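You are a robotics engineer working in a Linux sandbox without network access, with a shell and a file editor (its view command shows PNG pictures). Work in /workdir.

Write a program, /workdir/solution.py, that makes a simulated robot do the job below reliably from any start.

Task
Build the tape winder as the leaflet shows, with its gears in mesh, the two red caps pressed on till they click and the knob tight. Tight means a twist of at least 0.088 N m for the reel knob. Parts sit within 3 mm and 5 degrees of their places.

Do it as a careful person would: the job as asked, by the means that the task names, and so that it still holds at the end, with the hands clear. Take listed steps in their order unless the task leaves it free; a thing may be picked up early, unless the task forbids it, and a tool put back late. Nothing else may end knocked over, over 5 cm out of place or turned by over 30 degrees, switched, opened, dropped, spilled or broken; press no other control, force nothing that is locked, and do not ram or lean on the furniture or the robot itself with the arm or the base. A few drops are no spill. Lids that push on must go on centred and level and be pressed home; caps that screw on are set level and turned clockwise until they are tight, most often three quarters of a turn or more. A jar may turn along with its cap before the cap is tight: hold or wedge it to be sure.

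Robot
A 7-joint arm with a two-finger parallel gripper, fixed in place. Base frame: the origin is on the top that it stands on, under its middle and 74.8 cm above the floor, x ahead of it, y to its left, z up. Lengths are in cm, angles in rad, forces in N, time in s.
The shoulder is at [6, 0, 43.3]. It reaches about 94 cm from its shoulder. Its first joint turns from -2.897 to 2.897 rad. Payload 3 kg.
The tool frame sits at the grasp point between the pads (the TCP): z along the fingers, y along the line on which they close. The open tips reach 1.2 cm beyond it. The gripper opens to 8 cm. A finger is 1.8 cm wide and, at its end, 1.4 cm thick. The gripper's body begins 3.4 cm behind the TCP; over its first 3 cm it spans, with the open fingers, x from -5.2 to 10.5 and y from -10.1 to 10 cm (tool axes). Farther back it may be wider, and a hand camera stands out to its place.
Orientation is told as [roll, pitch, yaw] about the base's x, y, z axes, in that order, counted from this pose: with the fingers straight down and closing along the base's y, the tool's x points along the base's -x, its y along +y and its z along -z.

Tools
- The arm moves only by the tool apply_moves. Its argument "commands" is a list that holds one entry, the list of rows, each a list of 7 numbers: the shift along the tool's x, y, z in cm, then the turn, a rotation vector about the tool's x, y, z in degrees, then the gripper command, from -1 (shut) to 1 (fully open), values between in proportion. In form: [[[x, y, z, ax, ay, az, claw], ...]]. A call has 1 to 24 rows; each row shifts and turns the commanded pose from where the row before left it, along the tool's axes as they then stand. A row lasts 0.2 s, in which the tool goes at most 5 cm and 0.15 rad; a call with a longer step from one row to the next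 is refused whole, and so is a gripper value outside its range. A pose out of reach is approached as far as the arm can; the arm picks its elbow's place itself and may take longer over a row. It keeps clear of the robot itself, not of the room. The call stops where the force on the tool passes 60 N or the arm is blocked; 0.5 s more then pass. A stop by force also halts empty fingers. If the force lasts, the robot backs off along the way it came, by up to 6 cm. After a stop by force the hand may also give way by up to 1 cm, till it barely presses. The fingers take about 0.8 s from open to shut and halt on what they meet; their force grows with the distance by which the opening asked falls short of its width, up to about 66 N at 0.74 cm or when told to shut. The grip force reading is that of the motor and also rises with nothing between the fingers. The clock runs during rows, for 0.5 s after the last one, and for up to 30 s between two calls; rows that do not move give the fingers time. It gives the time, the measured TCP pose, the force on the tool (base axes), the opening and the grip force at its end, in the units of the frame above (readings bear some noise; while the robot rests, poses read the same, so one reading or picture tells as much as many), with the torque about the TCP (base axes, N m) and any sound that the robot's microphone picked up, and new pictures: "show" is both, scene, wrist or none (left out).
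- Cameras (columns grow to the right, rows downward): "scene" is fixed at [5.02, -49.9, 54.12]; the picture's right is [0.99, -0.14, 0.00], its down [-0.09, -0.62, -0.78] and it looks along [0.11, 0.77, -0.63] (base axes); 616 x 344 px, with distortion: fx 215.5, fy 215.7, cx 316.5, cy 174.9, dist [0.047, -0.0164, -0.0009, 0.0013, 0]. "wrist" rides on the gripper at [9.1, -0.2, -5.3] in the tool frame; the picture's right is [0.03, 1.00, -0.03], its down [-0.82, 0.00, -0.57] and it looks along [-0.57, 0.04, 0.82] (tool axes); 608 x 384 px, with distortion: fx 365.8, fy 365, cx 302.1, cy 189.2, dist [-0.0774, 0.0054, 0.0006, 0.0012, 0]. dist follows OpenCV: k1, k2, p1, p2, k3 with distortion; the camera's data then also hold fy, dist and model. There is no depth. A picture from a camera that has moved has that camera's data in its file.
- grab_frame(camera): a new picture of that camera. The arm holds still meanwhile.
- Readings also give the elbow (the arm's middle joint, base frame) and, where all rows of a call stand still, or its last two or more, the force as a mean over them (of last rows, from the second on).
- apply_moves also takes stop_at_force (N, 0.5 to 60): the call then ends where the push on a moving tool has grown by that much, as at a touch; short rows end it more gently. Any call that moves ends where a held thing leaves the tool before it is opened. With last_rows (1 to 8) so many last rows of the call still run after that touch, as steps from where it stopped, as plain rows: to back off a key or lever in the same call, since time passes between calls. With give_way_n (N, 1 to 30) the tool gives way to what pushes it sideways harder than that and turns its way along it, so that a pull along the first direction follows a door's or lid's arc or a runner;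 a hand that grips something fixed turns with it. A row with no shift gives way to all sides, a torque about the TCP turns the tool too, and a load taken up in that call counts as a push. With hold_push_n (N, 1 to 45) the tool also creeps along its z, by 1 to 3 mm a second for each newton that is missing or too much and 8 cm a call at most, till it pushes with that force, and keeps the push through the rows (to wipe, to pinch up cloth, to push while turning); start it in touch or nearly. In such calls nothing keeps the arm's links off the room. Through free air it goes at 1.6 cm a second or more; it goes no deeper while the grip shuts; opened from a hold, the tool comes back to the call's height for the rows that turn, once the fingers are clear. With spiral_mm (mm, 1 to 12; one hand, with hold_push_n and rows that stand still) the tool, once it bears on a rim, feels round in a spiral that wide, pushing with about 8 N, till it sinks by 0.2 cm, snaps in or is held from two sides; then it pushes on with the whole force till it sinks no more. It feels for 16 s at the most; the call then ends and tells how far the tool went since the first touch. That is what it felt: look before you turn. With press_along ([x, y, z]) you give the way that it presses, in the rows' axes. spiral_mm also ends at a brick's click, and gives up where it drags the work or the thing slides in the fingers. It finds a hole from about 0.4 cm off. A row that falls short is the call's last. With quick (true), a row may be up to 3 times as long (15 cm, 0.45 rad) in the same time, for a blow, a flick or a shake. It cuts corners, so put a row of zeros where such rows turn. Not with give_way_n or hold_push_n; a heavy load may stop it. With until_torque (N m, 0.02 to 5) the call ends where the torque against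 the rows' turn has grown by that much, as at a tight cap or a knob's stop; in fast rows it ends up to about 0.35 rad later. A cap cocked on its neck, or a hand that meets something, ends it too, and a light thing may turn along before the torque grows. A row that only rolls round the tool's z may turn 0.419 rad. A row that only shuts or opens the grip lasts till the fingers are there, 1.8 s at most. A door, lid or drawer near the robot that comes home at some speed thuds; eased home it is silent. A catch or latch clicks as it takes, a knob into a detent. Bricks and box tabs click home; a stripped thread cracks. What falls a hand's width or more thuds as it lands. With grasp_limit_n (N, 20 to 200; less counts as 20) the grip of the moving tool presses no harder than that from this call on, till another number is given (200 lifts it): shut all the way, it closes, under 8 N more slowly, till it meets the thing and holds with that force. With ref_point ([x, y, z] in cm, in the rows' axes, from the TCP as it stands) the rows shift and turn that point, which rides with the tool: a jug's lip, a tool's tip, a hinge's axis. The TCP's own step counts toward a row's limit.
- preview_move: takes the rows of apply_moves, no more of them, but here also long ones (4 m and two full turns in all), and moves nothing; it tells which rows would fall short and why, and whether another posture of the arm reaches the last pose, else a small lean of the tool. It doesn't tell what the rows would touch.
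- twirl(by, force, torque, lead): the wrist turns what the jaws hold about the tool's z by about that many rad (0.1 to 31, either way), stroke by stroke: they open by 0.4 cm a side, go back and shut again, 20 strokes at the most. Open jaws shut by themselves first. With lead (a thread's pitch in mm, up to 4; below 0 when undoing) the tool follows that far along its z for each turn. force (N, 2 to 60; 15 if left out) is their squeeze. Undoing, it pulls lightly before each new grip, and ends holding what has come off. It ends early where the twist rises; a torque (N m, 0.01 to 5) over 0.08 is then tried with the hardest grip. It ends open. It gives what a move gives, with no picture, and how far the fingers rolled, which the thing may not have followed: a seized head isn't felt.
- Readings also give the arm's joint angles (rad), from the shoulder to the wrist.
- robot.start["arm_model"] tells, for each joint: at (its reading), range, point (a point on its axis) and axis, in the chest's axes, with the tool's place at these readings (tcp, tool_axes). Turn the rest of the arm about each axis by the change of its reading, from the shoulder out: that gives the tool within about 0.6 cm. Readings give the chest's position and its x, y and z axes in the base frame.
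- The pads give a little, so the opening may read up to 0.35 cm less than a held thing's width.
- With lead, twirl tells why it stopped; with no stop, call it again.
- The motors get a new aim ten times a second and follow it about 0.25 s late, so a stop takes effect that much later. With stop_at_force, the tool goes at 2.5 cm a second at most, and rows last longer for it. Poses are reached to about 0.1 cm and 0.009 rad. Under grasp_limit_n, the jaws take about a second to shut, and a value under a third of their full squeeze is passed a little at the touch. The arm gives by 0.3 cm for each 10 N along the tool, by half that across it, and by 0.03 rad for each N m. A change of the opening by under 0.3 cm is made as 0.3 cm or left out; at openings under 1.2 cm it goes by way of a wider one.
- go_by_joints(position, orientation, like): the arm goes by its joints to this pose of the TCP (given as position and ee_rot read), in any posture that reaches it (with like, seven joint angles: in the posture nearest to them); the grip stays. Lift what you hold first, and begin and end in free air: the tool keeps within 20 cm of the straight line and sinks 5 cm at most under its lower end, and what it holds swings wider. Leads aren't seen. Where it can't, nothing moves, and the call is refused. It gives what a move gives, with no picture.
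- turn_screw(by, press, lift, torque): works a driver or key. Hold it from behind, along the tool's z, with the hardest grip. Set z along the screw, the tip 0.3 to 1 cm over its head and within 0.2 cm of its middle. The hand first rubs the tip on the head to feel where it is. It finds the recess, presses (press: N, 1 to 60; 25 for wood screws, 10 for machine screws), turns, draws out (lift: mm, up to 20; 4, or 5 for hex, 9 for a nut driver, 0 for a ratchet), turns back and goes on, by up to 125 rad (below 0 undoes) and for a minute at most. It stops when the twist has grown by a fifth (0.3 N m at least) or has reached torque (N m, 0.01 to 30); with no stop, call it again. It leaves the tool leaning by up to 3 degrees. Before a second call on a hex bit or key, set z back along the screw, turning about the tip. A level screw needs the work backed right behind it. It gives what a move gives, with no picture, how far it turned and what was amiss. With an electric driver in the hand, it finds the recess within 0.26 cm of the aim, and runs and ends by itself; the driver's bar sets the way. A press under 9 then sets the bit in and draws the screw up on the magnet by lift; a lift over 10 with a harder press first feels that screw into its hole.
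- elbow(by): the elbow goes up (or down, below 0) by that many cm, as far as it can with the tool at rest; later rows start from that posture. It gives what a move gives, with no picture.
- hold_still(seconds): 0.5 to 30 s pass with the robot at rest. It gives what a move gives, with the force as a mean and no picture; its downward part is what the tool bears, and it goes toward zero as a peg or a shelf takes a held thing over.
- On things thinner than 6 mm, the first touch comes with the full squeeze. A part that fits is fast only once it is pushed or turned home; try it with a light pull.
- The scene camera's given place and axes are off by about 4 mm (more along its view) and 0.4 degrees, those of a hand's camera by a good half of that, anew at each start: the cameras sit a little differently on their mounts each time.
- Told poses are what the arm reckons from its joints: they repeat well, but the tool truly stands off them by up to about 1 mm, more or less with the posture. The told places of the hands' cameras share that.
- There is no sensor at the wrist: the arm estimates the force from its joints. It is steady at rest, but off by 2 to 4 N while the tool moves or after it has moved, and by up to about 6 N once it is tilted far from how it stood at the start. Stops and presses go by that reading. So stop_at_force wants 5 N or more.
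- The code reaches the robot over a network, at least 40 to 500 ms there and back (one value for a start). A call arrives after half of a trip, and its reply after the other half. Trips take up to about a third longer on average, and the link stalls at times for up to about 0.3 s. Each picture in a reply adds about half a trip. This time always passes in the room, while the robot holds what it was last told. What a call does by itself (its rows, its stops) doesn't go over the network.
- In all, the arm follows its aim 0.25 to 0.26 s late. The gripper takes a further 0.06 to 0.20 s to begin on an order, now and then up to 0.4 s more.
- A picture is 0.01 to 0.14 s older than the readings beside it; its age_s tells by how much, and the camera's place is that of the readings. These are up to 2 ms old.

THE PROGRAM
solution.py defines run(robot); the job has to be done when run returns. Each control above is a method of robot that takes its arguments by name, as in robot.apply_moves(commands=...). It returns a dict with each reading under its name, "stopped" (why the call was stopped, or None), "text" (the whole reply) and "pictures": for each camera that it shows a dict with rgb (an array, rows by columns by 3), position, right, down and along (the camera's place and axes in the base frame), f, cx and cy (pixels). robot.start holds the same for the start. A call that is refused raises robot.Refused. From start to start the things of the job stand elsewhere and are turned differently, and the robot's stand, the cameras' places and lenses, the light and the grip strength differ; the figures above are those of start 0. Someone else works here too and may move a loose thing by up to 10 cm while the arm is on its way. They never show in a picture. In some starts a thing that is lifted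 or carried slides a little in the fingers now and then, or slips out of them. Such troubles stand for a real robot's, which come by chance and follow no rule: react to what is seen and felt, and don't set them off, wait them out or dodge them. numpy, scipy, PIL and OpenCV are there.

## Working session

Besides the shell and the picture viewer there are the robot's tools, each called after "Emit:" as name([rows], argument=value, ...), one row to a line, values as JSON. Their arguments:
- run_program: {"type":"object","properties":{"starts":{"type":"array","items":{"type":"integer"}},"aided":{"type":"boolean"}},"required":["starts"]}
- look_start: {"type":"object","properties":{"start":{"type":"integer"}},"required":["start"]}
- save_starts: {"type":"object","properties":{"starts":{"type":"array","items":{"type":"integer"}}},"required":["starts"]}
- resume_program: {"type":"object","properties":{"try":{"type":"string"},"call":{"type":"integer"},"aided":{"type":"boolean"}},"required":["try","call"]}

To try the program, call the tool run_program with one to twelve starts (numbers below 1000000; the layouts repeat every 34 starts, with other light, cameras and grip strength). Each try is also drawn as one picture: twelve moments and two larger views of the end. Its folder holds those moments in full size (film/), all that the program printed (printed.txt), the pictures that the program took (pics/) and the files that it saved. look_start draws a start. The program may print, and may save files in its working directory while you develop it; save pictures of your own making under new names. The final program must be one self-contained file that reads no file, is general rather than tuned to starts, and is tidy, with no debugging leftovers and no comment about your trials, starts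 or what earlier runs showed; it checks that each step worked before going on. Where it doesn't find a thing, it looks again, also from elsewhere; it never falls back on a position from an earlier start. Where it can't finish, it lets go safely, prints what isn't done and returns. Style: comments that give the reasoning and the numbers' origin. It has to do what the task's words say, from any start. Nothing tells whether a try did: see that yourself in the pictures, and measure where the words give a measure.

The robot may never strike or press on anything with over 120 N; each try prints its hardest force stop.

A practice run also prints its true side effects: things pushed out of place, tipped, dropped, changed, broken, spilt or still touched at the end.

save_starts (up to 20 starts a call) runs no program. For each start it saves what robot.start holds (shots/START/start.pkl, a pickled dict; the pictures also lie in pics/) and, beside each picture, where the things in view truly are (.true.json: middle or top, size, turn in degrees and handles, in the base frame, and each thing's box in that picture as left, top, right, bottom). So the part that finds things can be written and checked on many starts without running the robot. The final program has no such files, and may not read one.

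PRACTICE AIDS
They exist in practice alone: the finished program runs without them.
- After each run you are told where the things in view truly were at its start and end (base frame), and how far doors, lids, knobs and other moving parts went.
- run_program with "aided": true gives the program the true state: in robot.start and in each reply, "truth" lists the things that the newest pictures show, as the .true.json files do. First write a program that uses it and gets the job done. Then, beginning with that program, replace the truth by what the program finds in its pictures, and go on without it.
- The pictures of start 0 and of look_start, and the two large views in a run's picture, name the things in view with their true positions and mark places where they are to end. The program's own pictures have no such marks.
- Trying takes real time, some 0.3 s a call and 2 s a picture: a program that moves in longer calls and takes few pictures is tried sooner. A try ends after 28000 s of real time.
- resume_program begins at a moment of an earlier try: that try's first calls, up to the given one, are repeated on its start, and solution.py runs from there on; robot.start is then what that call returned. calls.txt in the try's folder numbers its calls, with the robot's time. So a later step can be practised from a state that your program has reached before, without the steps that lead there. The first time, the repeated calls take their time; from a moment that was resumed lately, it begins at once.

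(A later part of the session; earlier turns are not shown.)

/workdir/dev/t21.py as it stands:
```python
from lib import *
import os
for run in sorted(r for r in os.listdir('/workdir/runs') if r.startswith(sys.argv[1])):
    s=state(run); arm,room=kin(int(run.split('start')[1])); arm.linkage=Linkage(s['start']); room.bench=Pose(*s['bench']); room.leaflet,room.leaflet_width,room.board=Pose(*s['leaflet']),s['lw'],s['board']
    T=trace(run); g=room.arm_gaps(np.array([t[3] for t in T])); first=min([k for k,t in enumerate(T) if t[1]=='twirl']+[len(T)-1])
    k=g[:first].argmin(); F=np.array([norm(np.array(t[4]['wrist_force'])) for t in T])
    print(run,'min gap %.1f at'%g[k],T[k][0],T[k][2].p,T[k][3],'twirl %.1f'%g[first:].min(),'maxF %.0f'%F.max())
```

Emit:
run_program(starts=[21,43,54,45,59,52,26,27,30,31,32,33], aided=true)

```text
start 21: the program ran to its end; ended at 1239 s after 946 calls; force stops 0; side effects: none; picture: runs/026_start21/film.png
truly, at the start (base frame, cm): large gear middle [27.7, -24.2, 2.2], turned 121.0 degrees; idler gear middle [20.6, -15.7, 1.0], turned 59.0 degrees; reel gear middle [48.2, -56.6, 2.5], turned 75.0 degrees; crank middle [14.5, -40.0, 2.3], turned -71.0 degrees; lower flange middle [27.8, -54.7, 1.4], turned 39.0 degrees; label tape coil middle [50.1, -68.5, 0.3], turned -177.0 degrees; upper flange middle [30.7, -66.1, 1.2], turned 18.0 degrees; guide roller middle [19.5, -24.0, 1.6], turned -74.0 degrees; spindle cap middle [17.2, -31.1, 1.1], turned 44.0 degrees; spindle cap middle [23.8, -41.3, 1.1], turned 111.0 degrees; reel knob middle [24.0, -48.8, 1.2], turned -54.0 degrees; winder base middle [33.4, -39.2, 4.4], turned -59.0 degrees; work board middle [29.2, -41.8, 0.1], turned -59.0 degrees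; leaflet middle [57.8, -28.5, 12.5], turned -51.0 degrees
truly, at the end (base frame, cm): large gear middle [30.2, -34.0, 3.8], turned 122.0 degrees; idler gear middle [32.3, -37.4, 2.6], turned -44.0 degrees; crank middle [29.5, -32.9, 6.3], turned -58.0 degrees; lower flange middle [33.9, -40.0, 5.4], turned 32.0 degrees; label tape coil middle [33.8, -40.0, 5.5], turned 157.0 degrees; upper flange middle [33.9, -40.0, 6.9], turned 19.0 degrees; guide roller middle [36.0, -46.5, 5.4], turned -90.0 degrees; spindle cap middle [30.2, -33.9, 6.2], turned 33.0 degrees; spindle cap middle [32.3, -37.4, 3.8], turned 53.0 degrees; reel knob middle [33.9, -40.0, 8.3], turned 67.0 degrees; winder base middle [33.4, -39.2, 4.4], turned -59.0 degrees; work board middle [29.2, -41.8, 0.1], turned -59.0 degrees; leaflet middle [57.8, -28.5, 12.5], turned -51.0 degrees
idler gear: the hand can't get there
idler gear: it slipped out of the fingers
tape coil: it has shifted too far between the fingers
The winder is built.

start 43: the program ran to its end; ended at 886 s after 485 calls; force stops 0; side effects: none; picture: runs/026_start43/film.png
truly, at the start (base frame, cm): large gear middle [22.2, -18.8, 2.0], turned 44.0 degrees; idler gear middle [14.7, -41.2, 0.9], turned 158.0 degrees; reel gear middle [12.9, -35.5, 2.3], turned 152.0 degrees; crank middle [16.0, -19.9, 2.1], turned 13.0 degrees; lower flange middle [55.7, -53.3, 1.2], turned 117.0 degrees; label tape coil middle [51.6, -60.4, 0.2], turned -64.0 degrees; upper flange middle [32.8, -59.9, 1.0], turned 165.0 degrees; guide roller middle [9.9, -32.2, 1.5], turned -78.0 degrees; spindle cap middle [18.0, -48.8, 0.1], turned -30.0 degrees; spindle cap middle [17.6, -38.0, 1.0], turned -40.0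 degrees; reel knob middle [28.9, -44.9, 1.1], turned -70.0 degrees; leaflet middle [52.4, -13.7, 12.5], turned -70.0 degrees; winder base middle [31.8, -32.7, 4.2], turned -53.0 degrees; work board middle [27.9, -35.7, 0.0], turned -53.0 degrees
truly, at the end (base frame, cm): large gear middle [28.2, -28.0, 3.6], turned -143.0 degrees; idler gear middle [30.5, -31.1, 2.4], turned 22.0 degrees; crank middle [27.5, -27.0, 6.0], turned -53.0 degrees; lower flange middle [32.3, -33.4, 5.1], turned 127.0 degrees; upper flange middle [32.3, -33.5, 6.5], turned 165.0 degrees; guide roller middle [35.0, -39.5, 5.1], turned -64.0 degrees; spindle cap middle [28.2, -28.0, 5.9], turned -23.0 degrees; reel knob middle [32.3, -33.4, 7.9], turned -21.0 degrees; winder base middle [31.8, -32.7, 4.2], turned -53.0 degrees; work board middle [27.9, -35.7, 0.0], turned -53.0 degrees; leaflet middle [52.4, -13.7, 12.5], turned -70.0 degrees
The winder is built.

start 54: the program ran to its end; ended at 914 s after 501 calls; force stops 0; side effects: none; picture: runs/026_start54/film.png
truly, at the start (base frame, cm): large gear middle [33.6, -6.7, 2.3], turned 174.0 degrees; idler gear middle [28.3, -21.6, 1.1], turned -12.0 degrees; reel gear middle [54.0, -32.8, 2.7], turned 21.0 degrees; crank middle [27.1, -1.8, 2.5], turned -76.0 degrees; lower flange middle [60.7, -30.0, 1.4], turned 27.0 degrees; label tape coil middle [74.7, -32.2, 1.0], turned 72.0 degrees; upper flange middle [67.7, -43.1, 0.9], turned -91.0 degrees; guide roller middle [45.7, -39.1, 1.7], turned 20.0 degrees; spindle cap middle [28.5, -32.0, 0.3], turned -64.0 degrees; spindle cap middle [30.9, -26.1, 1.2], turned -165.0 degrees; reel knob middle [37.6, -29.1, 1.3], turned 8.0 degrees;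 work board middle [42.0, -22.2, 0.1], turned -37.0 degrees; winder base middle [45.0, -18.3, 4.7], turned -37.0 degrees
truly, at the end (base frame, cm): large gear middle [39.8, -14.4, 4.0], turned 143.0 degrees; idler gear middle [43.3, -17.0, 2.8], turned 158.0 degrees; crank middle [38.8, -13.6, 6.7], turned -37.0 degrees; lower flange middle [45.8, -19.0, 5.7], turned -39.0 degrees; label tape coil middle [45.8, -19.1, 5.8], turned 75.0 degrees; upper flange middle [45.8, -19.0, 7.3], turned -110.0 degrees; guide roller middle [50.4, -24.7, 5.7], turned 5.0 degrees; spindle cap middle [39.8, -14.4, 6.6], turned 26.0 degrees; spindle cap middle [43.2, -17.0, 4.0], turned 180.0 degrees; reel knob middle [45.8, -19.0, 8.8], turned -167.0 degrees; winder base middle [45.0, -18.4, 4.7], turned -37.0 degrees; work board middle [42.0, -22.3, 0.1], turned -37.0 degrees; leaflet middle [62.3, 0.0, 12.2], turned -40.0 degrees
crank: the hand met something on its way down
The winder is built.

start 45: the program ran to its end; ended at 1229 s after 566 calls; force stops 0; side effects: none; picture: runs/026_start45/film.png
truly, at the start (base frame, cm): large gear middle [33.6, 8.6, 1.8], turned 141.0 degrees; idler gear middle [21.7, 14.3, 0.5], turned 87.0 degrees; reel gear middle [78.8, 6.1, 2.1], turned -72.0 degrees; crank middle [53.8, 0.7, 1.9], turned 150.0 degrees; lower flange middle [78.7, 29.8, 0.9], turned 150.0 degrees; label tape coil middle [80.7, 21.7, 0.7], turned -4.0 degrees; upper flange middle [64.7, 15.5, 0.7], turned 137.0 degrees; guide roller middle [70.0, 5.0, 1.2], turned -101.0 degrees; spindle cap middle [66.3, 4.7, 0.7], turned -177.0 degrees; spindle cap middle [43.6, -1.1, 0.7], turned 58.0 degrees; reel knob middle [54.0, 5.9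, 0.8], turned -165.0 degrees; winder base middle [49.0, 16.6, 4.1], turned 10.0 degrees; work board middle [49.8, 12.0, -0.4], turned 10.0 degrees; leaflet middle [41.9, 38.1, 13.1], turned 12.0 degrees
truly, at the end (base frame, cm): large gear middle [42.7, 15.5, 3.5], turned 98.0 degrees; idler gear middle [46.9, 16.2, 2.2], turned -124.0 degrees; crank middle [41.5, 15.3, 6.0], turned 9.0 degrees; lower flange middle [50.0, 16.7, 5.1], turned 100.0 degrees; label tape coil middle [50.0, 16.7, 5.2], turned -27.0 degrees; upper flange middle [50.0, 16.7, 6.6], turned 107.0 degrees; guide roller middle [57.1, 16.3, 5.1], turned -115.0 degrees; spindle cap middle [42.7, 15.4, 5.9], turned 168.0 degrees; spindle cap middle [46.9, 16.2, 3.4], turned 58.0 degrees; reel knob middle [50.0, 16.7, 8.1], turned -174.0 degrees; winder base middle [49.1, 16.6, 4.1], turned 10.0 degrees; work board middle [49.8, 12.0, -0.4], turned 10.0 degrees; leaflet middle [41.9, 38.1, 13.1], turned 12.0 degrees
tape coil: it has shifted too far between the fingers
tape coil: the hand met something on its way down
The winder is built.

start 59: the program ran to its end; ended at 944 s after 448 calls; force stops 0; side effects: none; picture: runs/026_start59/film.png
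truly, at the start (base frame, cm): large gear middle [32.8, 18.3, 2.4], turned 93.0 degrees; idler gear middle [49.8, -0.3, 0.9], turned -162.0 degrees; reel gear middle [71.7, 30.4, 2.7], turned -169.0 degrees; crank middle [42.1, 1.9, 2.5], turned 72.0 degrees; lower flange middle [66.0, 19.3, 1.6], turned 16.0 degrees; label tape coil middle [81.3, 22.7, 1.2], turned 94.0 degrees; upper flange middle [73.3, 6.2, 1.4], turned 163.0 degrees; guide roller middle [37.9, 6.4, 1.8], turned -73.0 degrees; spindle cap middle [52.5, 6.3, 1.4], turned -80.0 degrees; reel knob middle [55.5, 11.6, 1.5], turned 139.0 degrees; winder base middle [48.8, 20.9, 4.4], turned 11.0 degrees; work board middle [49.8, 16.0, 0.4], turned 11.0 degrees; leaflet middle [57.1, 47.2, 12.4], turned 18.0 degrees
truly, at the end (base frame, cm): large gear middle [43.3, 19.6, 3.9], turned 12.0 degrees; idler gear middle [46.9, 20.4, 2.8], turned -63.0 degrees; crank middle [42.1, 19.3, 6.2], turned 12.0 degrees; lower flange middle [49.7, 20.9, 5.3], turned 11.0 degrees; label tape coil middle [49.7, 20.9, 5.4], turned 168.0 degrees; upper flange middle [49.7, 20.9, 6.7], turned 149.0 degrees; spindle cap middle [43.2, 19.6, 6.1], turned -162.0 degrees; spindle cap middle [46.9, 20.4, 3.9], turned -95.0 degrees; reel knob middle [49.7, 20.9, 8.0], turned 179.0 degrees; winder base middle [48.9, 20.8, 4.4], turned 12.0 degrees; work board middle [49.8, 16.0, 0.4], turned 11.0 degrees; leaflet middle [57.1, 47.2, 12.4], turned 18.0 degrees
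The winder is built.

start 52: the program ran to its end; ended at 1148 s after 918 calls; force stops 0; side effects: none; picture: runs/026_start52/film.png
truly, at the start (base frame, cm): large gear middle [26.6, -6.0, 2.6], turned -32.0 degrees; idler gear middle [18.4, -26.6, 1.4], turned 83.0 degrees; reel gear middle [42.2, -38.6, 2.9], turned -106.0 degrees; crank middle [18.9, -8.6, 2.7], turned -179.0 degrees; lower flange middle [67.2, -35.3, 1.7], turned 79.0 degrees; label tape coil middle [57.3, -51.6, 1.5], turned -25.0 degrees; upper flange middle [49.3, -42.0, 1.5], turned 136.0 degrees; guide roller middle [48.7, -34.8, 2.0], turned -132.0 degrees; spindle cap middle [23.0, -15.1, 1.5], turned -176.0 degrees; spindle cap middle [33.7, -25.5, 1.5], turned -118.0 degrees; reel knob middle [25.1, -29.7, 1.6], turned 65.0 degrees; winder base middle [41.2, -19.8, 4.8], turned -33.0 degrees; work board middle [38.5, -23.8, 0.4], turned -33.0 degrees; leaflet middle [60.5, -5.9, 13.3], turned -31.0 degrees
truly, at the end (base frame, cm): large gear middle [35.9, -16.4, 4.2], turned -123.0 degrees; idler gear middle [39.3, -18.7, 3.0], turned -82.0 degrees; crank middle [34.8, -15.7, 6.8], turned -32.0 degrees; lower flange middle [42.0, -20.5, 5.8], turned 57.0 degrees; upper flange middle [42.0, -20.4, 7.4], turned 136.0 degrees; guide roller middle [46.8, -25.6, 5.9], turned -133.0 degrees; spindle cap middle [35.9, -16.3, 6.7], turned 148.0 degrees; spindle cap middle [39.4, -18.6, 4.2], turned 179.0 degrees; reel knob middle [42.0, -20.4, 8.9], turned -67.0 degrees; winder base middle [41.2, -19.9, 4.8], turned -34.0 degrees; work board middle [38.5, -23.9, 0.4], turned -33.0 degrees; leaflet middle [60.5, -5.9, 13.3], turned -31.0 degrees
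large gear: it slipped out of the fingers
crank: the hand can't get there
The winder is built.

start 26: the program ran to its end; ended at 949 s after 501 calls; force stops 0; side effects: none; picture: runs/026_start26/film.png
truly, at the start (base frame, cm): large gear middle [20.0, 37.3, 1.8], turned -131.0 degrees; idler gear middle [16.7, 27.7, 0.6], turned 25.0 degrees; reel gear middle [49.3, 40.1, 2.1], turned 159.0 degrees; crank middle [35.3, 22.1, 1.9], turned -115.0 degrees; lower flange middle [48.0, 67.3, 0.9], turned 96.0 degrees; label tape coil middle [58.5, 56.1, 0.7], turned 148.0 degrees; upper flange middle [49.2, 54.1, 0.7], turned 169.0 degrees; guide roller middle [56.7, 43.4, 0.3], turned 168.0 degrees; spindle cap middle [22.6, 32.0, 0.7], turned 112.0 degrees; spindle cap middle [38.5, 28.0, 0.7], turned 7.0 degrees; reel knob middle [34.8, 35.3, 0.8], turned 122.0 degrees; winder base middle [32.5, 47.3, 3.9], turned 49.0 degrees; work board middle [36.2, 44.1, -0.3], turned 49.0 degrees; leaflet middle [17.5, 71.0, 12.4], turned 52.0 degrees
truly, at the end (base frame, cm): large gear middle [28.5, 42.7, 3.3], turned -129.0 degrees; idler gear middle [31.1, 45.7, 2.2], turned 150.0 degrees; crank middle [27.8, 41.7, 5.8], turned 51.0 degrees; lower flange middle [33.1, 48.0, 4.9], turned 49.0 degrees; label tape coil middle [33.2, 48.1, 5.0], turned 93.0 degrees; upper flange middle [33.1, 48.0, 6.4], turned 153.0 degrees; guide roller middle [38.7, 51.9, 4.9], turned 78.0 degrees; spindle cap middle [28.5, 42.7, 5.7], turned 6.0 degrees; reel knob middle [33.1, 48.0, 7.8], turned -141.0 degrees; winder base middle [32.5, 47.3, 3.9], turned 49.0 degrees; work board middle [36.2, 44.1, -0.3], turned 49.0 degrees; leaflet middle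 [17.5, 71.0, 12.4], turned 52.0 degrees
tape coil: it has shifted too far between the fingers
The winder is built.

start 27: the program ran to its end; ended at 973 s after 497 calls; force stops 0; side effects: none; picture: runs/026_start27/film.png
truly, at the start (base frame, cm): large gear middle [31.1, 9.7, 1.5], turned -61.0 degrees; idler gear middle [44.2, -12.4, 0.4], turned 101.0 degrees; reel gear middle [69.8, -10.1, 1.8], turned -150.0 degrees; crank middle [31.6, 1.6, 1.6], turned 71.0 degrees; lower flange middle [70.2, -4.0, 0.7], turned -55.0 degrees; label tape coil middle [85.0, -11.1, 0.5], turned 163.0 degrees; upper flange middle [82.6, 2.3, 0.5], turned 68.0 degrees; guide roller middle [60.1, -12.8, 0.9], turned -141.0 degrees; spindle cap middle [71.8, 1.3, 0.5], turned -74.0 degrees; spindle cap middle [47.4, -2.5, 0.5], turned 117.0 degrees; reel knob middle [57.5, -2.5, 0.6], turned -107.0 degrees; work board middle [53.3, 0.4, -0.5], turned -5.0 degrees; winder base middle [53.7, 5.3, 3.6], turned -5.0 degrees
truly, at the end (base frame, cm): large gear middle [47.9, 5.7, 3.0], turned -95.0 degrees; idler gear middle [51.7, 5.4, 1.9], turned -80.0 degrees; reel gear middle [54.6, 5.1, 3.3], turned 172.0 degrees; crank middle [46.8, 5.8, 5.3], turned -4.0 degrees; lower flange middle [54.6, 5.1, 4.5], turned -98.0 degrees; label tape coil middle [54.5, 5.1, 4.6], turned 157.0 degrees; upper flange middle [54.6, 5.2, 5.9], turned 36.0 degrees; guide roller middle [60.7, 3.2, 4.5], turned -151.0 degrees; spindle cap middle [47.9, 5.7, 5.2], turned -118.0 degrees; reel knob middle [54.6, 5.2, 7.2], turned 177.0 degrees; winder base middle [53.7, 5.2, 3.6], turned -5.0 degrees; work board middle [53.3, 0.4, -0.5], turned -5.0 degrees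; leaflet middle [57.9, 33.4, 13.1], turned 9.0 degrees
tape coil: it has shifted too far between the fingers
The winder is built.

start 30: the program ran to its end; ended at 1280 s after 593 calls; force stops 0; side effects: none; picture: runs/026_start30/film.png
truly, at the start (base frame, cm): large gear middle [33.7, -18.0, 2.3], turned 141.0 degrees; idler gear middle [27.5, -33.7, 1.2], turned 107.0 degrees; reel gear middle [59.8, -43.0, 2.6], turned -97.0 degrees; crank middle [27.6, -21.6, 2.4], turned -64.0 degrees; lower flange middle [55.8, -57.3, 1.5], turned -114.0 degrees; label tape coil middle [70.0, -46.0, 1.3], turned 163.0 degrees; upper flange middle [42.2, -48.6, 1.3], turned 129.0 degrees; guide roller middle [63.6, -56.6, 1.7], turned 65.0 degrees; spindle cap middle [35.7, -43.0, 1.2], turned 16.0 degrees; spindle cap middle [38.7, -42.2, 1.2], turned 130.0 degrees; reel knob middle [40.3, -38.6, 1.3], turned -24.0 degrees; winder base middle [45.1, -30.7, 4.3], turned -39.0 degrees; leaflet middle [69.8, -16.1, 12.2], turned -23.0 degrees; work board middle [42.1, -34.5, 0.3], turned -39.0 degrees
truly, at the end (base frame, cm): large gear middle [40.5, -27.1, 3.8], turned 51.0 degrees; idler gear middle [43.5, -29.5, 2.7], turned -86.0 degrees; crank middle [39.6, -26.4, 6.1], turned -39.0 degrees; lower flange middle [45.7, -31.3, 5.2], turned -129.0 degrees; label tape coil middle [45.7, -31.4, 5.4], turned -167.0 degrees; upper flange middle [45.8, -31.3, 6.7], turned 129.0 degrees; guide roller middle [49.7, -36.4, 5.3], turned 53.0 degrees; spindle cap middle [40.5, -27.1, 6.0], turned 16.0 degrees; spindle cap middle [43.5, -29.5, 3.8], turned 69.0 degrees; reel knob middle [45.8, -31.3, 8.0], turned 14.0 degrees; winder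 base middle [45.1, -30.8, 4.3], turned -39.0 degrees; work board middle [42.1, -34.5, 0.3], turned -39.0 degrees; leaflet middle [69.8, -16.1, 12.2], turned -23.0 degrees
large gear: it slipped out of the fingers
idler gear: it no longer lies where it was seen
tape coil: it has shifted too far between the fingers
The winder is built.

start 31: the program ran to its end; ended at 963 s after 488 calls; force stops 0; side effects: none; picture: runs/026_start31/film.png
truly, at the start (base frame, cm): large gear middle [38.3, -14.4, 1.6], turned 72.0 degrees; idler gear middle [28.9, -19.0, 0.5], turned 78.0 degrees; reel gear middle [72.8, -34.3, 1.9], turned 167.0 degrees; crank middle [34.1, -36.5, 1.7], turned -157.0 degrees; lower flange middle [65.9, -55.9, 0.8], turned -29.0 degrees; label tape coil middle [68.9, -38.1, 0.6], turned 171.0 degrees; upper flange middle [58.7, -42.2, 0.6], turned -169.0 degrees; guide roller middle [30.4, -33.7, 1.0], turned -5.0 degrees; spindle cap middle [36.9, -39.9, 0.6], turned 144.0 degrees; spindle cap middle [39.2, -38.8, 0.6], turned -162.0 degrees; reel knob middle [43.6, -43.0, 0.7], turned 94.0 degrees; work board middle [46.7, -30.0, -0.4], turned -37.0 degrees; winder base middle [49.5, -26.2, 3.6], turned -37.0 degrees
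truly, at the end (base frame, cm): large gear middle [44.8, -22.9, 3.1], turned 54.0 degrees; idler gear middle [47.8, -25.1, 2.0], turned -115.0 degrees; reel gear middle [50.1, -26.8, 3.3], turned 144.0 degrees; crank middle [43.9, -22.2, 5.4], turned -35.0 degrees; lower flange middle [50.1, -26.8, 4.5], turned -36.0 degrees; label tape coil middle [50.1, -26.9, 4.6], turned 140.0 degrees; upper flange middle [50.2, -26.7, 5.9], turned 177.0 degrees; guide roller middle [54.2, -31.6, 4.6], turned -4.0 degrees; spindle cap middle [44.9, -22.8, 5.3], turned 144.0 degrees; spindle cap middle [47.9, -25.1, 3.1], turned 167.0 degrees; reel knob middle [50.1, -26.8, 7.2], turned -55.0 degrees; winder base middle [49.5, -26.3, 3.6], turned -37.0 degrees; work board middle [46.7, -30.0, -0.4], turned -37.0 degrees; leaflet middle [58.3, -0.9, 13.2], turned -27.0 degrees
large gear: the fingers didn't close on it
large gear: the fingers didn't close on it
The winder is built.

start 32: the program ran to its end; ended at 1540 s after 631 calls; force stops 0; side effects: none; picture: runs/026_start32/film.png
truly, at the start (base frame, cm): large gear middle [23.7, -28.3, 2.5], turned 122.0 degrees; idler gear middle [12.0, -50.9, 1.2], turned -127.0 degrees; reel gear middle [38.7, -72.9, 2.8], turned 93.0 degrees; crank middle [14.5, -25.1, 2.6], turned -28.0 degrees; lower flange middle [33.4, -58.5, 1.6], turned 115.0 degrees; label tape coil middle [26.3, -68.4, 1.4], turned 148.0 degrees; upper flange middle [49.0, -66.8, 1.4], turned -123.0 degrees; guide roller middle [21.9, -61.9, 1.9], turned 44.0 degrees; spindle cap middle [11.7, -38.1, 1.3], turned -118.0 degrees; spindle cap middle [18.1, -52.7, 1.3], turned -77.0 degrees; reel knob middle [19.8, -44.6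, 1.4], turned -90.0 degrees; work board middle [25.6, -45.7, 0.3], turned -58.0 degrees; winder base middle [29.7, -43.2, 4.9], turned -58.0 degrees
truly, at the end (base frame, cm): large gear middle [26.2, -37.7, 4.2], turned 122.0 degrees; idler gear middle [28.5, -41.4, 2.9], turned 45.0 degrees; crank middle [25.4, -36.6, 6.9], turned -58.0 degrees; lower flange middle [30.2, -44.1, 5.9], turned 123.0 degrees; upper flange middle [30.2, -44.1, 7.5], turned -136.0 degrees; guide roller middle [32.6, -51.1, 5.9], turned 45.0 degrees; spindle cap middle [26.2, -37.7, 6.8], turned -103.0 degrees; spindle cap middle [28.5, -41.3, 4.2], turned 74.0 degrees; reel knob middle [30.2, -44.1, 9.1], turned -35.0 degrees; winder base middle [29.7, -43.3, 4.9], turned -58.0 degrees; work board middle [25.7, -45.8, 0.3], turned -58.0 degrees; leaflet middle [52.8, -37.6, 12.8], turned -58.0 degrees
crank: it doesn't sit on its seat
reel knob: the fingers can't turn it on
reel knob: the fingers can't get at it
reel knob: the fingers can't turn it on
The winder is built.

start 33: the program ran to its end; ended at 1095 s after 519 calls; force stops 0; side effects: none; picture: runs/026_start33/film.png
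truly, at the start (base frame, cm): large gear middle [29.0, 14.7, 2.2], turned 109.0 degrees; idler gear middle [31.6, 3.3, 0.9], turned -164.0 degrees; reel gear middle [75.3, -2.8, 2.5], turned -110.0 degrees; crank middle [42.5, -6.6, 2.3], turned -57.0 degrees; lower flange middle [76.7, 20.3, 1.3], turned -169.0 degrees; label tape coil middle [82.2, 10.6, 0.8], turned -173.0 degrees; upper flange middle [65.6, -5.0, 1.1], turned -14.0 degrees; guide roller middle [51.6, -6.5, 1.5], turned -3.0 degrees; spindle cap middle [32.9, -2.9, 1.0], turned -53.0 degrees; spindle cap middle [44.0, 2.7, 1.0], turned -132.0 degrees; reel knob middle [54.9, 1.7, 1.1], turned -140.0 degrees; leaflet middle [49.7, 39.4, 12.5], turned 2.0 degrees; winder base middle [48.5, 11.8, 4.4], turned -1.0 degrees; work board middle [48.4, 7.1, 0.0], turned -1.0 degrees
truly, at the end (base frame, cm): large gear middle [42.2, 11.9, 3.8], turned 88.0 degrees; idler gear middle [46.3, 11.8, 2.6], turned -16.0 degrees; reel gear middle [49.4, 11.8, 4.1], turned -92.0 degrees; crank middle [40.9, 12.0, 6.3], turned -2.0 degrees; lower flange middle [49.4, 11.9, 5.4], turned 178.0 degrees; label tape coil middle [49.4, 11.9, 5.5], turned 24.0 degrees; upper flange middle [49.5, 11.8, 6.9], turned -29.0 degrees; guide roller middle [56.3, 10.0, 5.4], turned -17.0 degrees; spindle cap middle [42.2, 11.9, 6.2], turned -68.0 degrees; spindle cap middle [46.3, 11.9, 3.8], turned -177.0 degrees; reel knob middle [49.5, 11.8, 8.4], turned -71.0 degrees; winder base middle [48.5, 11.8, 4.4], turned -1.0 degrees; work board middle [48.4, 7.1, 0.0], turned -1.0 degrees; leaflet middle [49.7, 39.4, 12.5], turned 2.0 degrees
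tape coil: it has shifted too far between the fingers
tape coil: it has shifted too far between the fingers
The winder is built.
```

```bash
cd /workdir && python3 dev/t21.py 026 2>&1 | cut -c1-220; for s in 21 45 26 27 30 33; do echo == $s; grep -B14 -A3 "shifted too far" runs/026_start$s/log.txt | grep -v -e stock | cut -c1-170; done
```

```text
026_start21 min gap -2.3 at 99 [ 20.73 -16.2   12.07] [-0.38  0.55 -0.74  2.71 -2.05 -0.45 -0.84] twirl 1.7 maxF 47
026_start26 min gap 4.2 at 100 [16.76 27.74  1.58] [ 0.99  0.69  0.12  2.71 -0.02 -0.08 -2.72] twirl 10.7 maxF 20
026_start27 min gap 2.1 at 34 [31.08  9.74  4.07] [ 0.3   0.66  0.09  2.89  0.14 -0.42 -0.25] twirl 6.0 maxF 15
026_start30 min gap 0.8 at 28 [ 33.73 -18.03   7.41] [-0.61  0.5   0.14  2.79  0.48 -0.14 -3.42] twirl 0.6 maxF 20
026_start31 min gap 1.2 at 103 [ 36.46 -13.1   11.03] [-0.26  0.34  0.03  2.81  0.72 -0.01 -0.59] twirl -2.3 maxF 15
026_start32 min gap 1.6 at 297 [ 17.2  -31.33   9.38] [-1.14  0.43  0.12  2.75  0.94 -0.06 -0.92] twirl -7.4 maxF 12
026_start33 min gap 0.9 at 308 [67.77  8.43 11.9 ] [ 0.7   0.81 -0.52  1.97 -0.3   0.35  1.67] twirl 8.1 maxF 14
026_start43 min gap 0.1 at 37 [ 22.3  -18.77   4.14] [-0.93  0.67  0.09  2.94  0.13 -0.46 -3.31] twirl 2.2 maxF 14
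026_start45 min gap 2.7 at 95 [21.81 14.13  2.11] [-0.02  0.91  0.61  2.86  0.76 -0.49 -3.09] twirl 5.2 maxF 40
026_start52 min gap -3.1 at 256 [ 23.91 -10.    11.47] [ 0.1   0.53 -0.72  2.7  -2.27 -0.32 -1.38] twirl -0.5 maxF 38
026_start54 min gap -7.4 at 193 [27.52 -3.87  7.34] [ 0.77  0.56 -0.62  2.85  1.88  0.53 -0.36] twirl 4.2 maxF 16
026_start59 min gap 4.9 at 236 [26.13 10.08  2.33] [ 0.68  0.7  -0.26  2.87 -0.48 -0.25  0.21] twirl 8.6 maxF 24
== 21
[411]   gently -0.030 -0.014 0.000
[413]   gently -0.060 -0.014 0.100
[415]   gently -0.090 -0.104 0.800
[415]   grip [-0.09  0.02  0.06] -0.104 0.800
[423]   put down [ 18.26 -41.45   1.07] 0.125
[430]   close 0.696 [ 18.21 -41.54   1.19] [-0.04 -0.09  0.03] 0.449 detour 0.000
[437]   gently 0.060 0.096 0.000
[439]   gently 0.030 0.006 0.100
[441]   gently 0.000 0.006 0.000
[443]   gently -0.030 0.006 0.100
[445]   gently -0.060 -0.084 1.100
[445]   grip [-0.01 -0.02 -0.07] -0.084 1.100
[446]   mount gaps 0.163 1.471 0.050
[456]   held 0.248 [-0.24  0.02 -0.05] [-0.21 -1.14 -0.38] 4.720
[456] TROUBLE it has shifted too far between the fingers 4.720
[462]   put down [ 18.22 -41.48   1.14] 0.214
[462] tape coil
[476]   base 0.444 1 [-0.06  0.04 -0.02] [-0.1   0.07  0.12]
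== 45
[366]   gently 0.000 -0.006 0.300
[368]   gently -0.030 -0.006 0.100
[370]   gently -0.060 -0.106 0.900
[370]   grip [ 0.02 -0.02  0.01] -0.106 0.900
[377]   put down [69.18  5.82  0.72] 0.462
[383]   close 0.541 [69.27  5.87  0.69] [ 0.09  0.05 -0.06] 0.362 detour 0.000
[390]   gently 0.060 0.024 0.100
[392]   gently 0.030 0.024 0.000
[394]   gently 0.000 0.024 0.000
[396]   gently -0.030 0.024 0.100
[398]   gently -0.060 -0.066 1.000
[398]   grip [-0.   -0.07  0.07] -0.066 1.000
[399]   mount gaps 0.052 1.216 0.050
[405]   held 0.211 [-0.1  -0.06 -0.12] [ 0.01  1.67 -0.02] 4.900
[405] TROUBLE it has shifted too far between the fingers 4.900
[411]   put down [45.55  1.63  0.76] 0.143
[411] tape coil
[417] REFUSED go_by_joints it found no way there; nothing moved
== 26
[331]   gear 7.808 0.054
[331]   check 0.623 [-0.03 -0.02  0.13] 0.130
[331] tape coil
[336]   close 0.714 [58.47 56.16  0.71] [0.01 0.07 0.  ] 0.291 detour 0.000
[343]   gently 0.060 0.082 0.100
[345]   gently 0.030 0.002 0.100
[347]   gently 0.000 0.002 0.100
[349]   gently -0.030 0.002 0.100
[351]   gently -0.060 0.002 0.100
[353]    ! apply_moves None stopped in row 2: the held thing left the tool; the commanded pose is now the measured one False [58.43 56.17  1.48]
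[353]   gently -0.090 -0.118 1.000
[353]   grip [ 0.01  0.04 -0.01] -0.118 1.000
[354]   mount gaps 0.099 1.436 0.050
[360]   held 0.234 [-0.12  0.03 -0.25] [ 0.06 -2.83  0.28] 4.640
[360] TROUBLE it has shifted too far between the fingers 4.640
[366]   put down [44.37 39.64  0.64] 0.472
[366] tape coil
[380]   base 0.387 1 [-0.03 -0.06 -0.02] [ 0.04 -0.04  0.05]
== 27
[299]   gently 0.030 0.022 0.100
[301]   gently 0.000 0.022 0.100
[303]   gently -0.030 -0.008 4.300
[303]   grip [ 0.01  0.02 -0.11] -0.008 4.300
[311]   put down [68.55 -9.91  0.77] 8.781
[318]   close 0.564 [68.59 -9.95  0.53] [ 0.04 -0.04 -0.07] 0.649 detour 0.000
[325]   gently 0.060 0.022 0.100
[327]   gently 0.030 0.022 0.200
[329]   gently 0.000 0.022 0.000
[331]   gently -0.030 -0.058 0.200
[333]   gently -0.060 -0.028 2.300
[333]   grip [ 0.01 -0.01 -0.05] -0.028 2.300
[334]   mount gaps 0.220 1.689 0.051
[340]   held 0.190 [-0.04 -0.03 -0.04] [ 0.12  2.4  -0.45] 4.430
[340] TROUBLE it has shifted too far between the fingers 4.430
[346]   put down [50.58 -8.5   0.61] 0.590
[346] tape coil
[360]   base 0.470 1 [-0.01  0.07 -0.09] [ 0.04 -0.04 -0.02]
== 30
[415]   gently 0.030 0.011 0.100
[417]   gently 0.000 0.011 0.100
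[419]   gently -0.030 -0.019 2.800
[419]   grip [-0.   -0.    0.07] -0.019 2.800
[427]   put down [ 31.67 -37.97   1.19] 0.154
[433]   close 0.852 [ 31.67 -37.94   1.3 ] [-0.    0.04 -0.01] 0.203 detour 0.000
[440]   gently 0.060 0.031 0.100
[442]   gently 0.030 0.031 0.000
[444]   gently 0.000 0.031 0.100
[446]   gently -0.030 -0.049 0.700
[448]   gently -0.060 -0.019 1.400
[448]   grip [-0.02  0.07  0.06] -0.019 1.400
[449]   mount gaps 0.137 1.538 0.050
[456]   held 0.071 [ 0.11 -0.19  0.36] [-0.13 11.43  0.84] 4.460
[456] TROUBLE it has shifted too far between the fingers 4.460
[462]   put down [ 29.79 -33.89   1.28] 0.451
[462] tape coil
[476]   base 0.553 1 [-0.    0.05 -0.01] [ 0.04  0.06 -0.03]
== 33
[296]   gently 0.000 0.046 0.000
[298]   gently -0.030 -0.014 1.200
[298]   grip [-0.02  0.05  0.02] -0.014 1.200
[306]   put down [68.48 13.55  1.08] 0.214
[313]   close 0.759 [68.48 13.53  1.15] [-0.   -0.02  0.03] 0.125 detour 0.000
[320]   gently 0.060 0.046 0.000
[322]   gently 0.030 0.046 0.100
[324]   gently 0.000 -0.014 0.600
[326]   gently -0.030 -0.014 0.300
[328]   gently -0.060 -0.014 0.000
[330]   gently -0.090 -0.124 0.200
[330]   grip [ 0.02 -0.01  0.01] -0.124 0.200
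[331]   mount gaps 0.127 1.335 0.050
[337]   held 0.247 [-0.34  0.03 -0.12] [-0.3  -3.35 -1.04] 4.760
[337] TROUBLE it has shifted too far between the fingers 4.760
[343]   put down [44.17 -2.1   1.06] 0.168
[343] tape coil
[357]   base 0.431 1 [ 0.02 -0.03 -0.05] [-0.03 -0.03  0.12]
[357]   gear -0.523 0.475
[357]   gear 0.185 0.119
[362]   close 0.684 [44.27 -2.11  1.16] [-0.02  0.03  0.12] 0.271 detour 0.000
[369]   gently 0.060 0.086 0.100
[371]   gently 0.030 -0.014 0.000
[373]   gently 0.000 -0.014 0.100
[375]   gently -0.030 -0.014 0.100
[377]   gently -0.060 -0.094 0.500
[377]   grip [ 0.03 -0.01  0.02] -0.094 0.500
[378]   mount gaps 0.113 1.327 0.051
[384]   held 0.247 [-0.33 -0.06 -0.06] [-0.08 -2.3  -0.15] 4.790
[384] TROUBLE it has shifted too far between the fingers 4.790
[390]   put down [44.23 -2.09  1.11] 0.051
[390] tape coil
[404]   base 0.443 1 [-0.06 -0.   -0.08] [-0.01 -0.02 -0.09]
```

```bash
cd /workdir && grep -n "reel knob" runs/026_start32/log.txt | head; W=220 dev/lg 026_start32 480 700
```

```text
13:[25]   stock  reel knob 0.456 [ 19.7  -44.68   1.44] 0.385
116:[276]   stock  reel knob 0.454 [ 19.71 -44.68   1.43] 0.227
201:[492] reel knob
216:[527] reel knob
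220:[540]   stock THOROUGH reel knob 0.694 [ 29.38 -44.61   4.95] 38.100
222:[542] reel knob
226:[555]   stock THOROUGH reel knob 0.427 [ 30.14 -44.14   9.49] 1.532
234:[576] reel knob
238:[589]   stock THOROUGH reel knob 0.482 [ 30.17 -44.15   9.1 ] 3.020
[482]   over [-0.02 -0.03  0.21]
[483]   down [-0.04  0.02  1.59] [-0.8 -0.2 -0.5] 2.040 34.100
[484]   down [0.01 0.08 0.85] [-2.1  5.3  6.6] 2.040 34.200
[485]   down [0.01 0.07 0.76] [-4.1  3.5  6.1] 2.040 34.200
[486]   down [0.02 0.08 0.57] [-2.4  4.9  6.3] 2.030 34.300
[492]   base 0.436 1 [-0.03  0.02 -0.12] [ 0.01 -0.07  0.09]
[492]   gear 0.138 0.803
[492]   gear 0.486 0.006
[492]   check 0.490 [-0.06  0.01  0.09] 0.681
[492] reel knob
[499]   close 0.458 [ 19.74 -44.72   1.38] [ 0.04 -0.04 -0.04] 0.526 detour 0.000
[505]   grip [ 0.03 -0.05 -0.04] -0.089 33.700
[506]   mount gaps 0.875 4.187 0.156
[513]   held 0.566 [-0.02 -0.03 -0.03] [-0.02  0.08  0.  ] 2.860
[513]   base 0.539 1 [-0.01 -0.01 -0.12] [ 0.01 -0.11 -0.09]
[513]   gear 0.174 0.725
[513]   gear 0.486 0.000
[516]   over [ 0.   -0.03  0.21]
[518]   down [0.03 0.01 0.85] [-2.4  2.4  7.3] 2.860 33.600
[522]   twirl [-0.01 -0.01 -0.13] 179.633 9.495 None
[525]    ! twirl None the arm was blocked (upper arm on something outside); the commanded pose is now the measured one False [ 30.16 -44.18   9.99]
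[525]   twirl [-0.03  0.03 -0.25] 179.764 7.976 the arm was blocked (upper arm on something outside); the commanded pose is now the measured one
[525] TROUBLE the fingers can't turn it on 2.900
[527]    ! apply_moves None stopped in row 3: the arm was blocked; the commanded pose is now the measured one False [ 30.01 -44.24  11.82]
[527] reel knob
[540]   base 0.433 1 [-0.02  0.07 -0.03] [0.08 0.04 0.07]
[540]   gear 0.171 0.514
[540]   gear 0.486 0.163
[540] TROUBLE the fingers can't get at it 8.000
[542] reel knob
[555]   base 0.439 1 [-0.04 -0.01  0.02] [0.03 0.02 0.03]
[555]   gear 0.061 0.525
[555]   gear 0.486 0.160
[560]   close 0.453 [ 30.21 -44.16   9.37] [ 0.07 -0.02 -0.12] 0.564 detour 0.000
[565]   grip [ 0.01 -0.03 -0.04] -0.079 33.500
[567]   down [ 0.1  -0.02  0.36] [-4.6  0.7  7.2] 2.870 33.500
[571]   twirl [-0.05 -0.04 -0.18] 179.714 9.495 None
[574]    ! twirl None the arm was blocked (upper arm on something outside); the commanded pose is now the measured one False [ 30.18 -44.16   9.59]
[574]   twirl [-0.02  0.02 -0.29] 179.472 7.959 the arm was blocked (upper arm on something outside); the commanded pose is now the measured one
[574] TROUBLE the fingers can't turn it on 2.920
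[576] reel knob
[589]   base 0.429 1 [0.03 0.01 0.  ] [-0.03 -0.06 -0.2 ]
[589]   gear 0.044 0.488
[589]   gear 0.486 0.143
[594]   close 0.346 [ 30.16 -44.15   9.11] [-0.01 -0.    0.01] 0.893 detour 0.000
[599]   grip [ 0.02 -0.01  0.01] -0.089 34.500
[601]   down [ 0.05 -0.02  0.07] [-5.2  1.2  6.8] 2.860 34.100
[605]    ! twirl None the twist at the wrist rose to the torque asked for False [ 30.12 -44.13   9.43]
[605]   twirl [-0.04  0.03 -0.15] 179.793 5.480 the twist at the wrist rose to the torque asked for
[609]   tighten 0.119 [-4.2  1.2 10.6] 2.890 33.800
[610]   tighten 0.069 [-3.4  1.3 11.3] 2.890 33.800
[611]   tighten 0.280 [-3.8  0.2 10.6] 2.920 33.600
[612]   tighten 0.180 [-1.6 -1.1 12.3] 2.920 34.000
[613]   tighten 0.080 [-2.3 -2.  12. ] 2.920 33.900
[616]    ! twirl None the twist at the wrist rose to the torque asked for False [ 30.18 -44.25   9.16]
[616]   twirl [ 0.02 -0.09 -0.42] 179.744 0.017 the twist at the wrist rose to the torque asked for
[620]   tighten 0.080 [-1.   1.5 11.5] 2.880 34.600
[621]   tighten 0.129 [-2.7  1.4 11.2] 2.890 34.200
[622]   tighten 0.860 [-1.9  0.4 12. ] 2.890 33.700
[623]   tighten 0.839 [-2.6  1.1 10.9] 2.900 34.300
[630]   base 0.421 1 [-0.02 -0.   -0.06] [-0.01  0.13  0.07]
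[630]   gear 0.048 0.569
[630]   gear 0.486 0.000
[630]   check 0.436 [0.   0.02 0.09] 0.374
[631] real 2846.871 cpu 460.871
```

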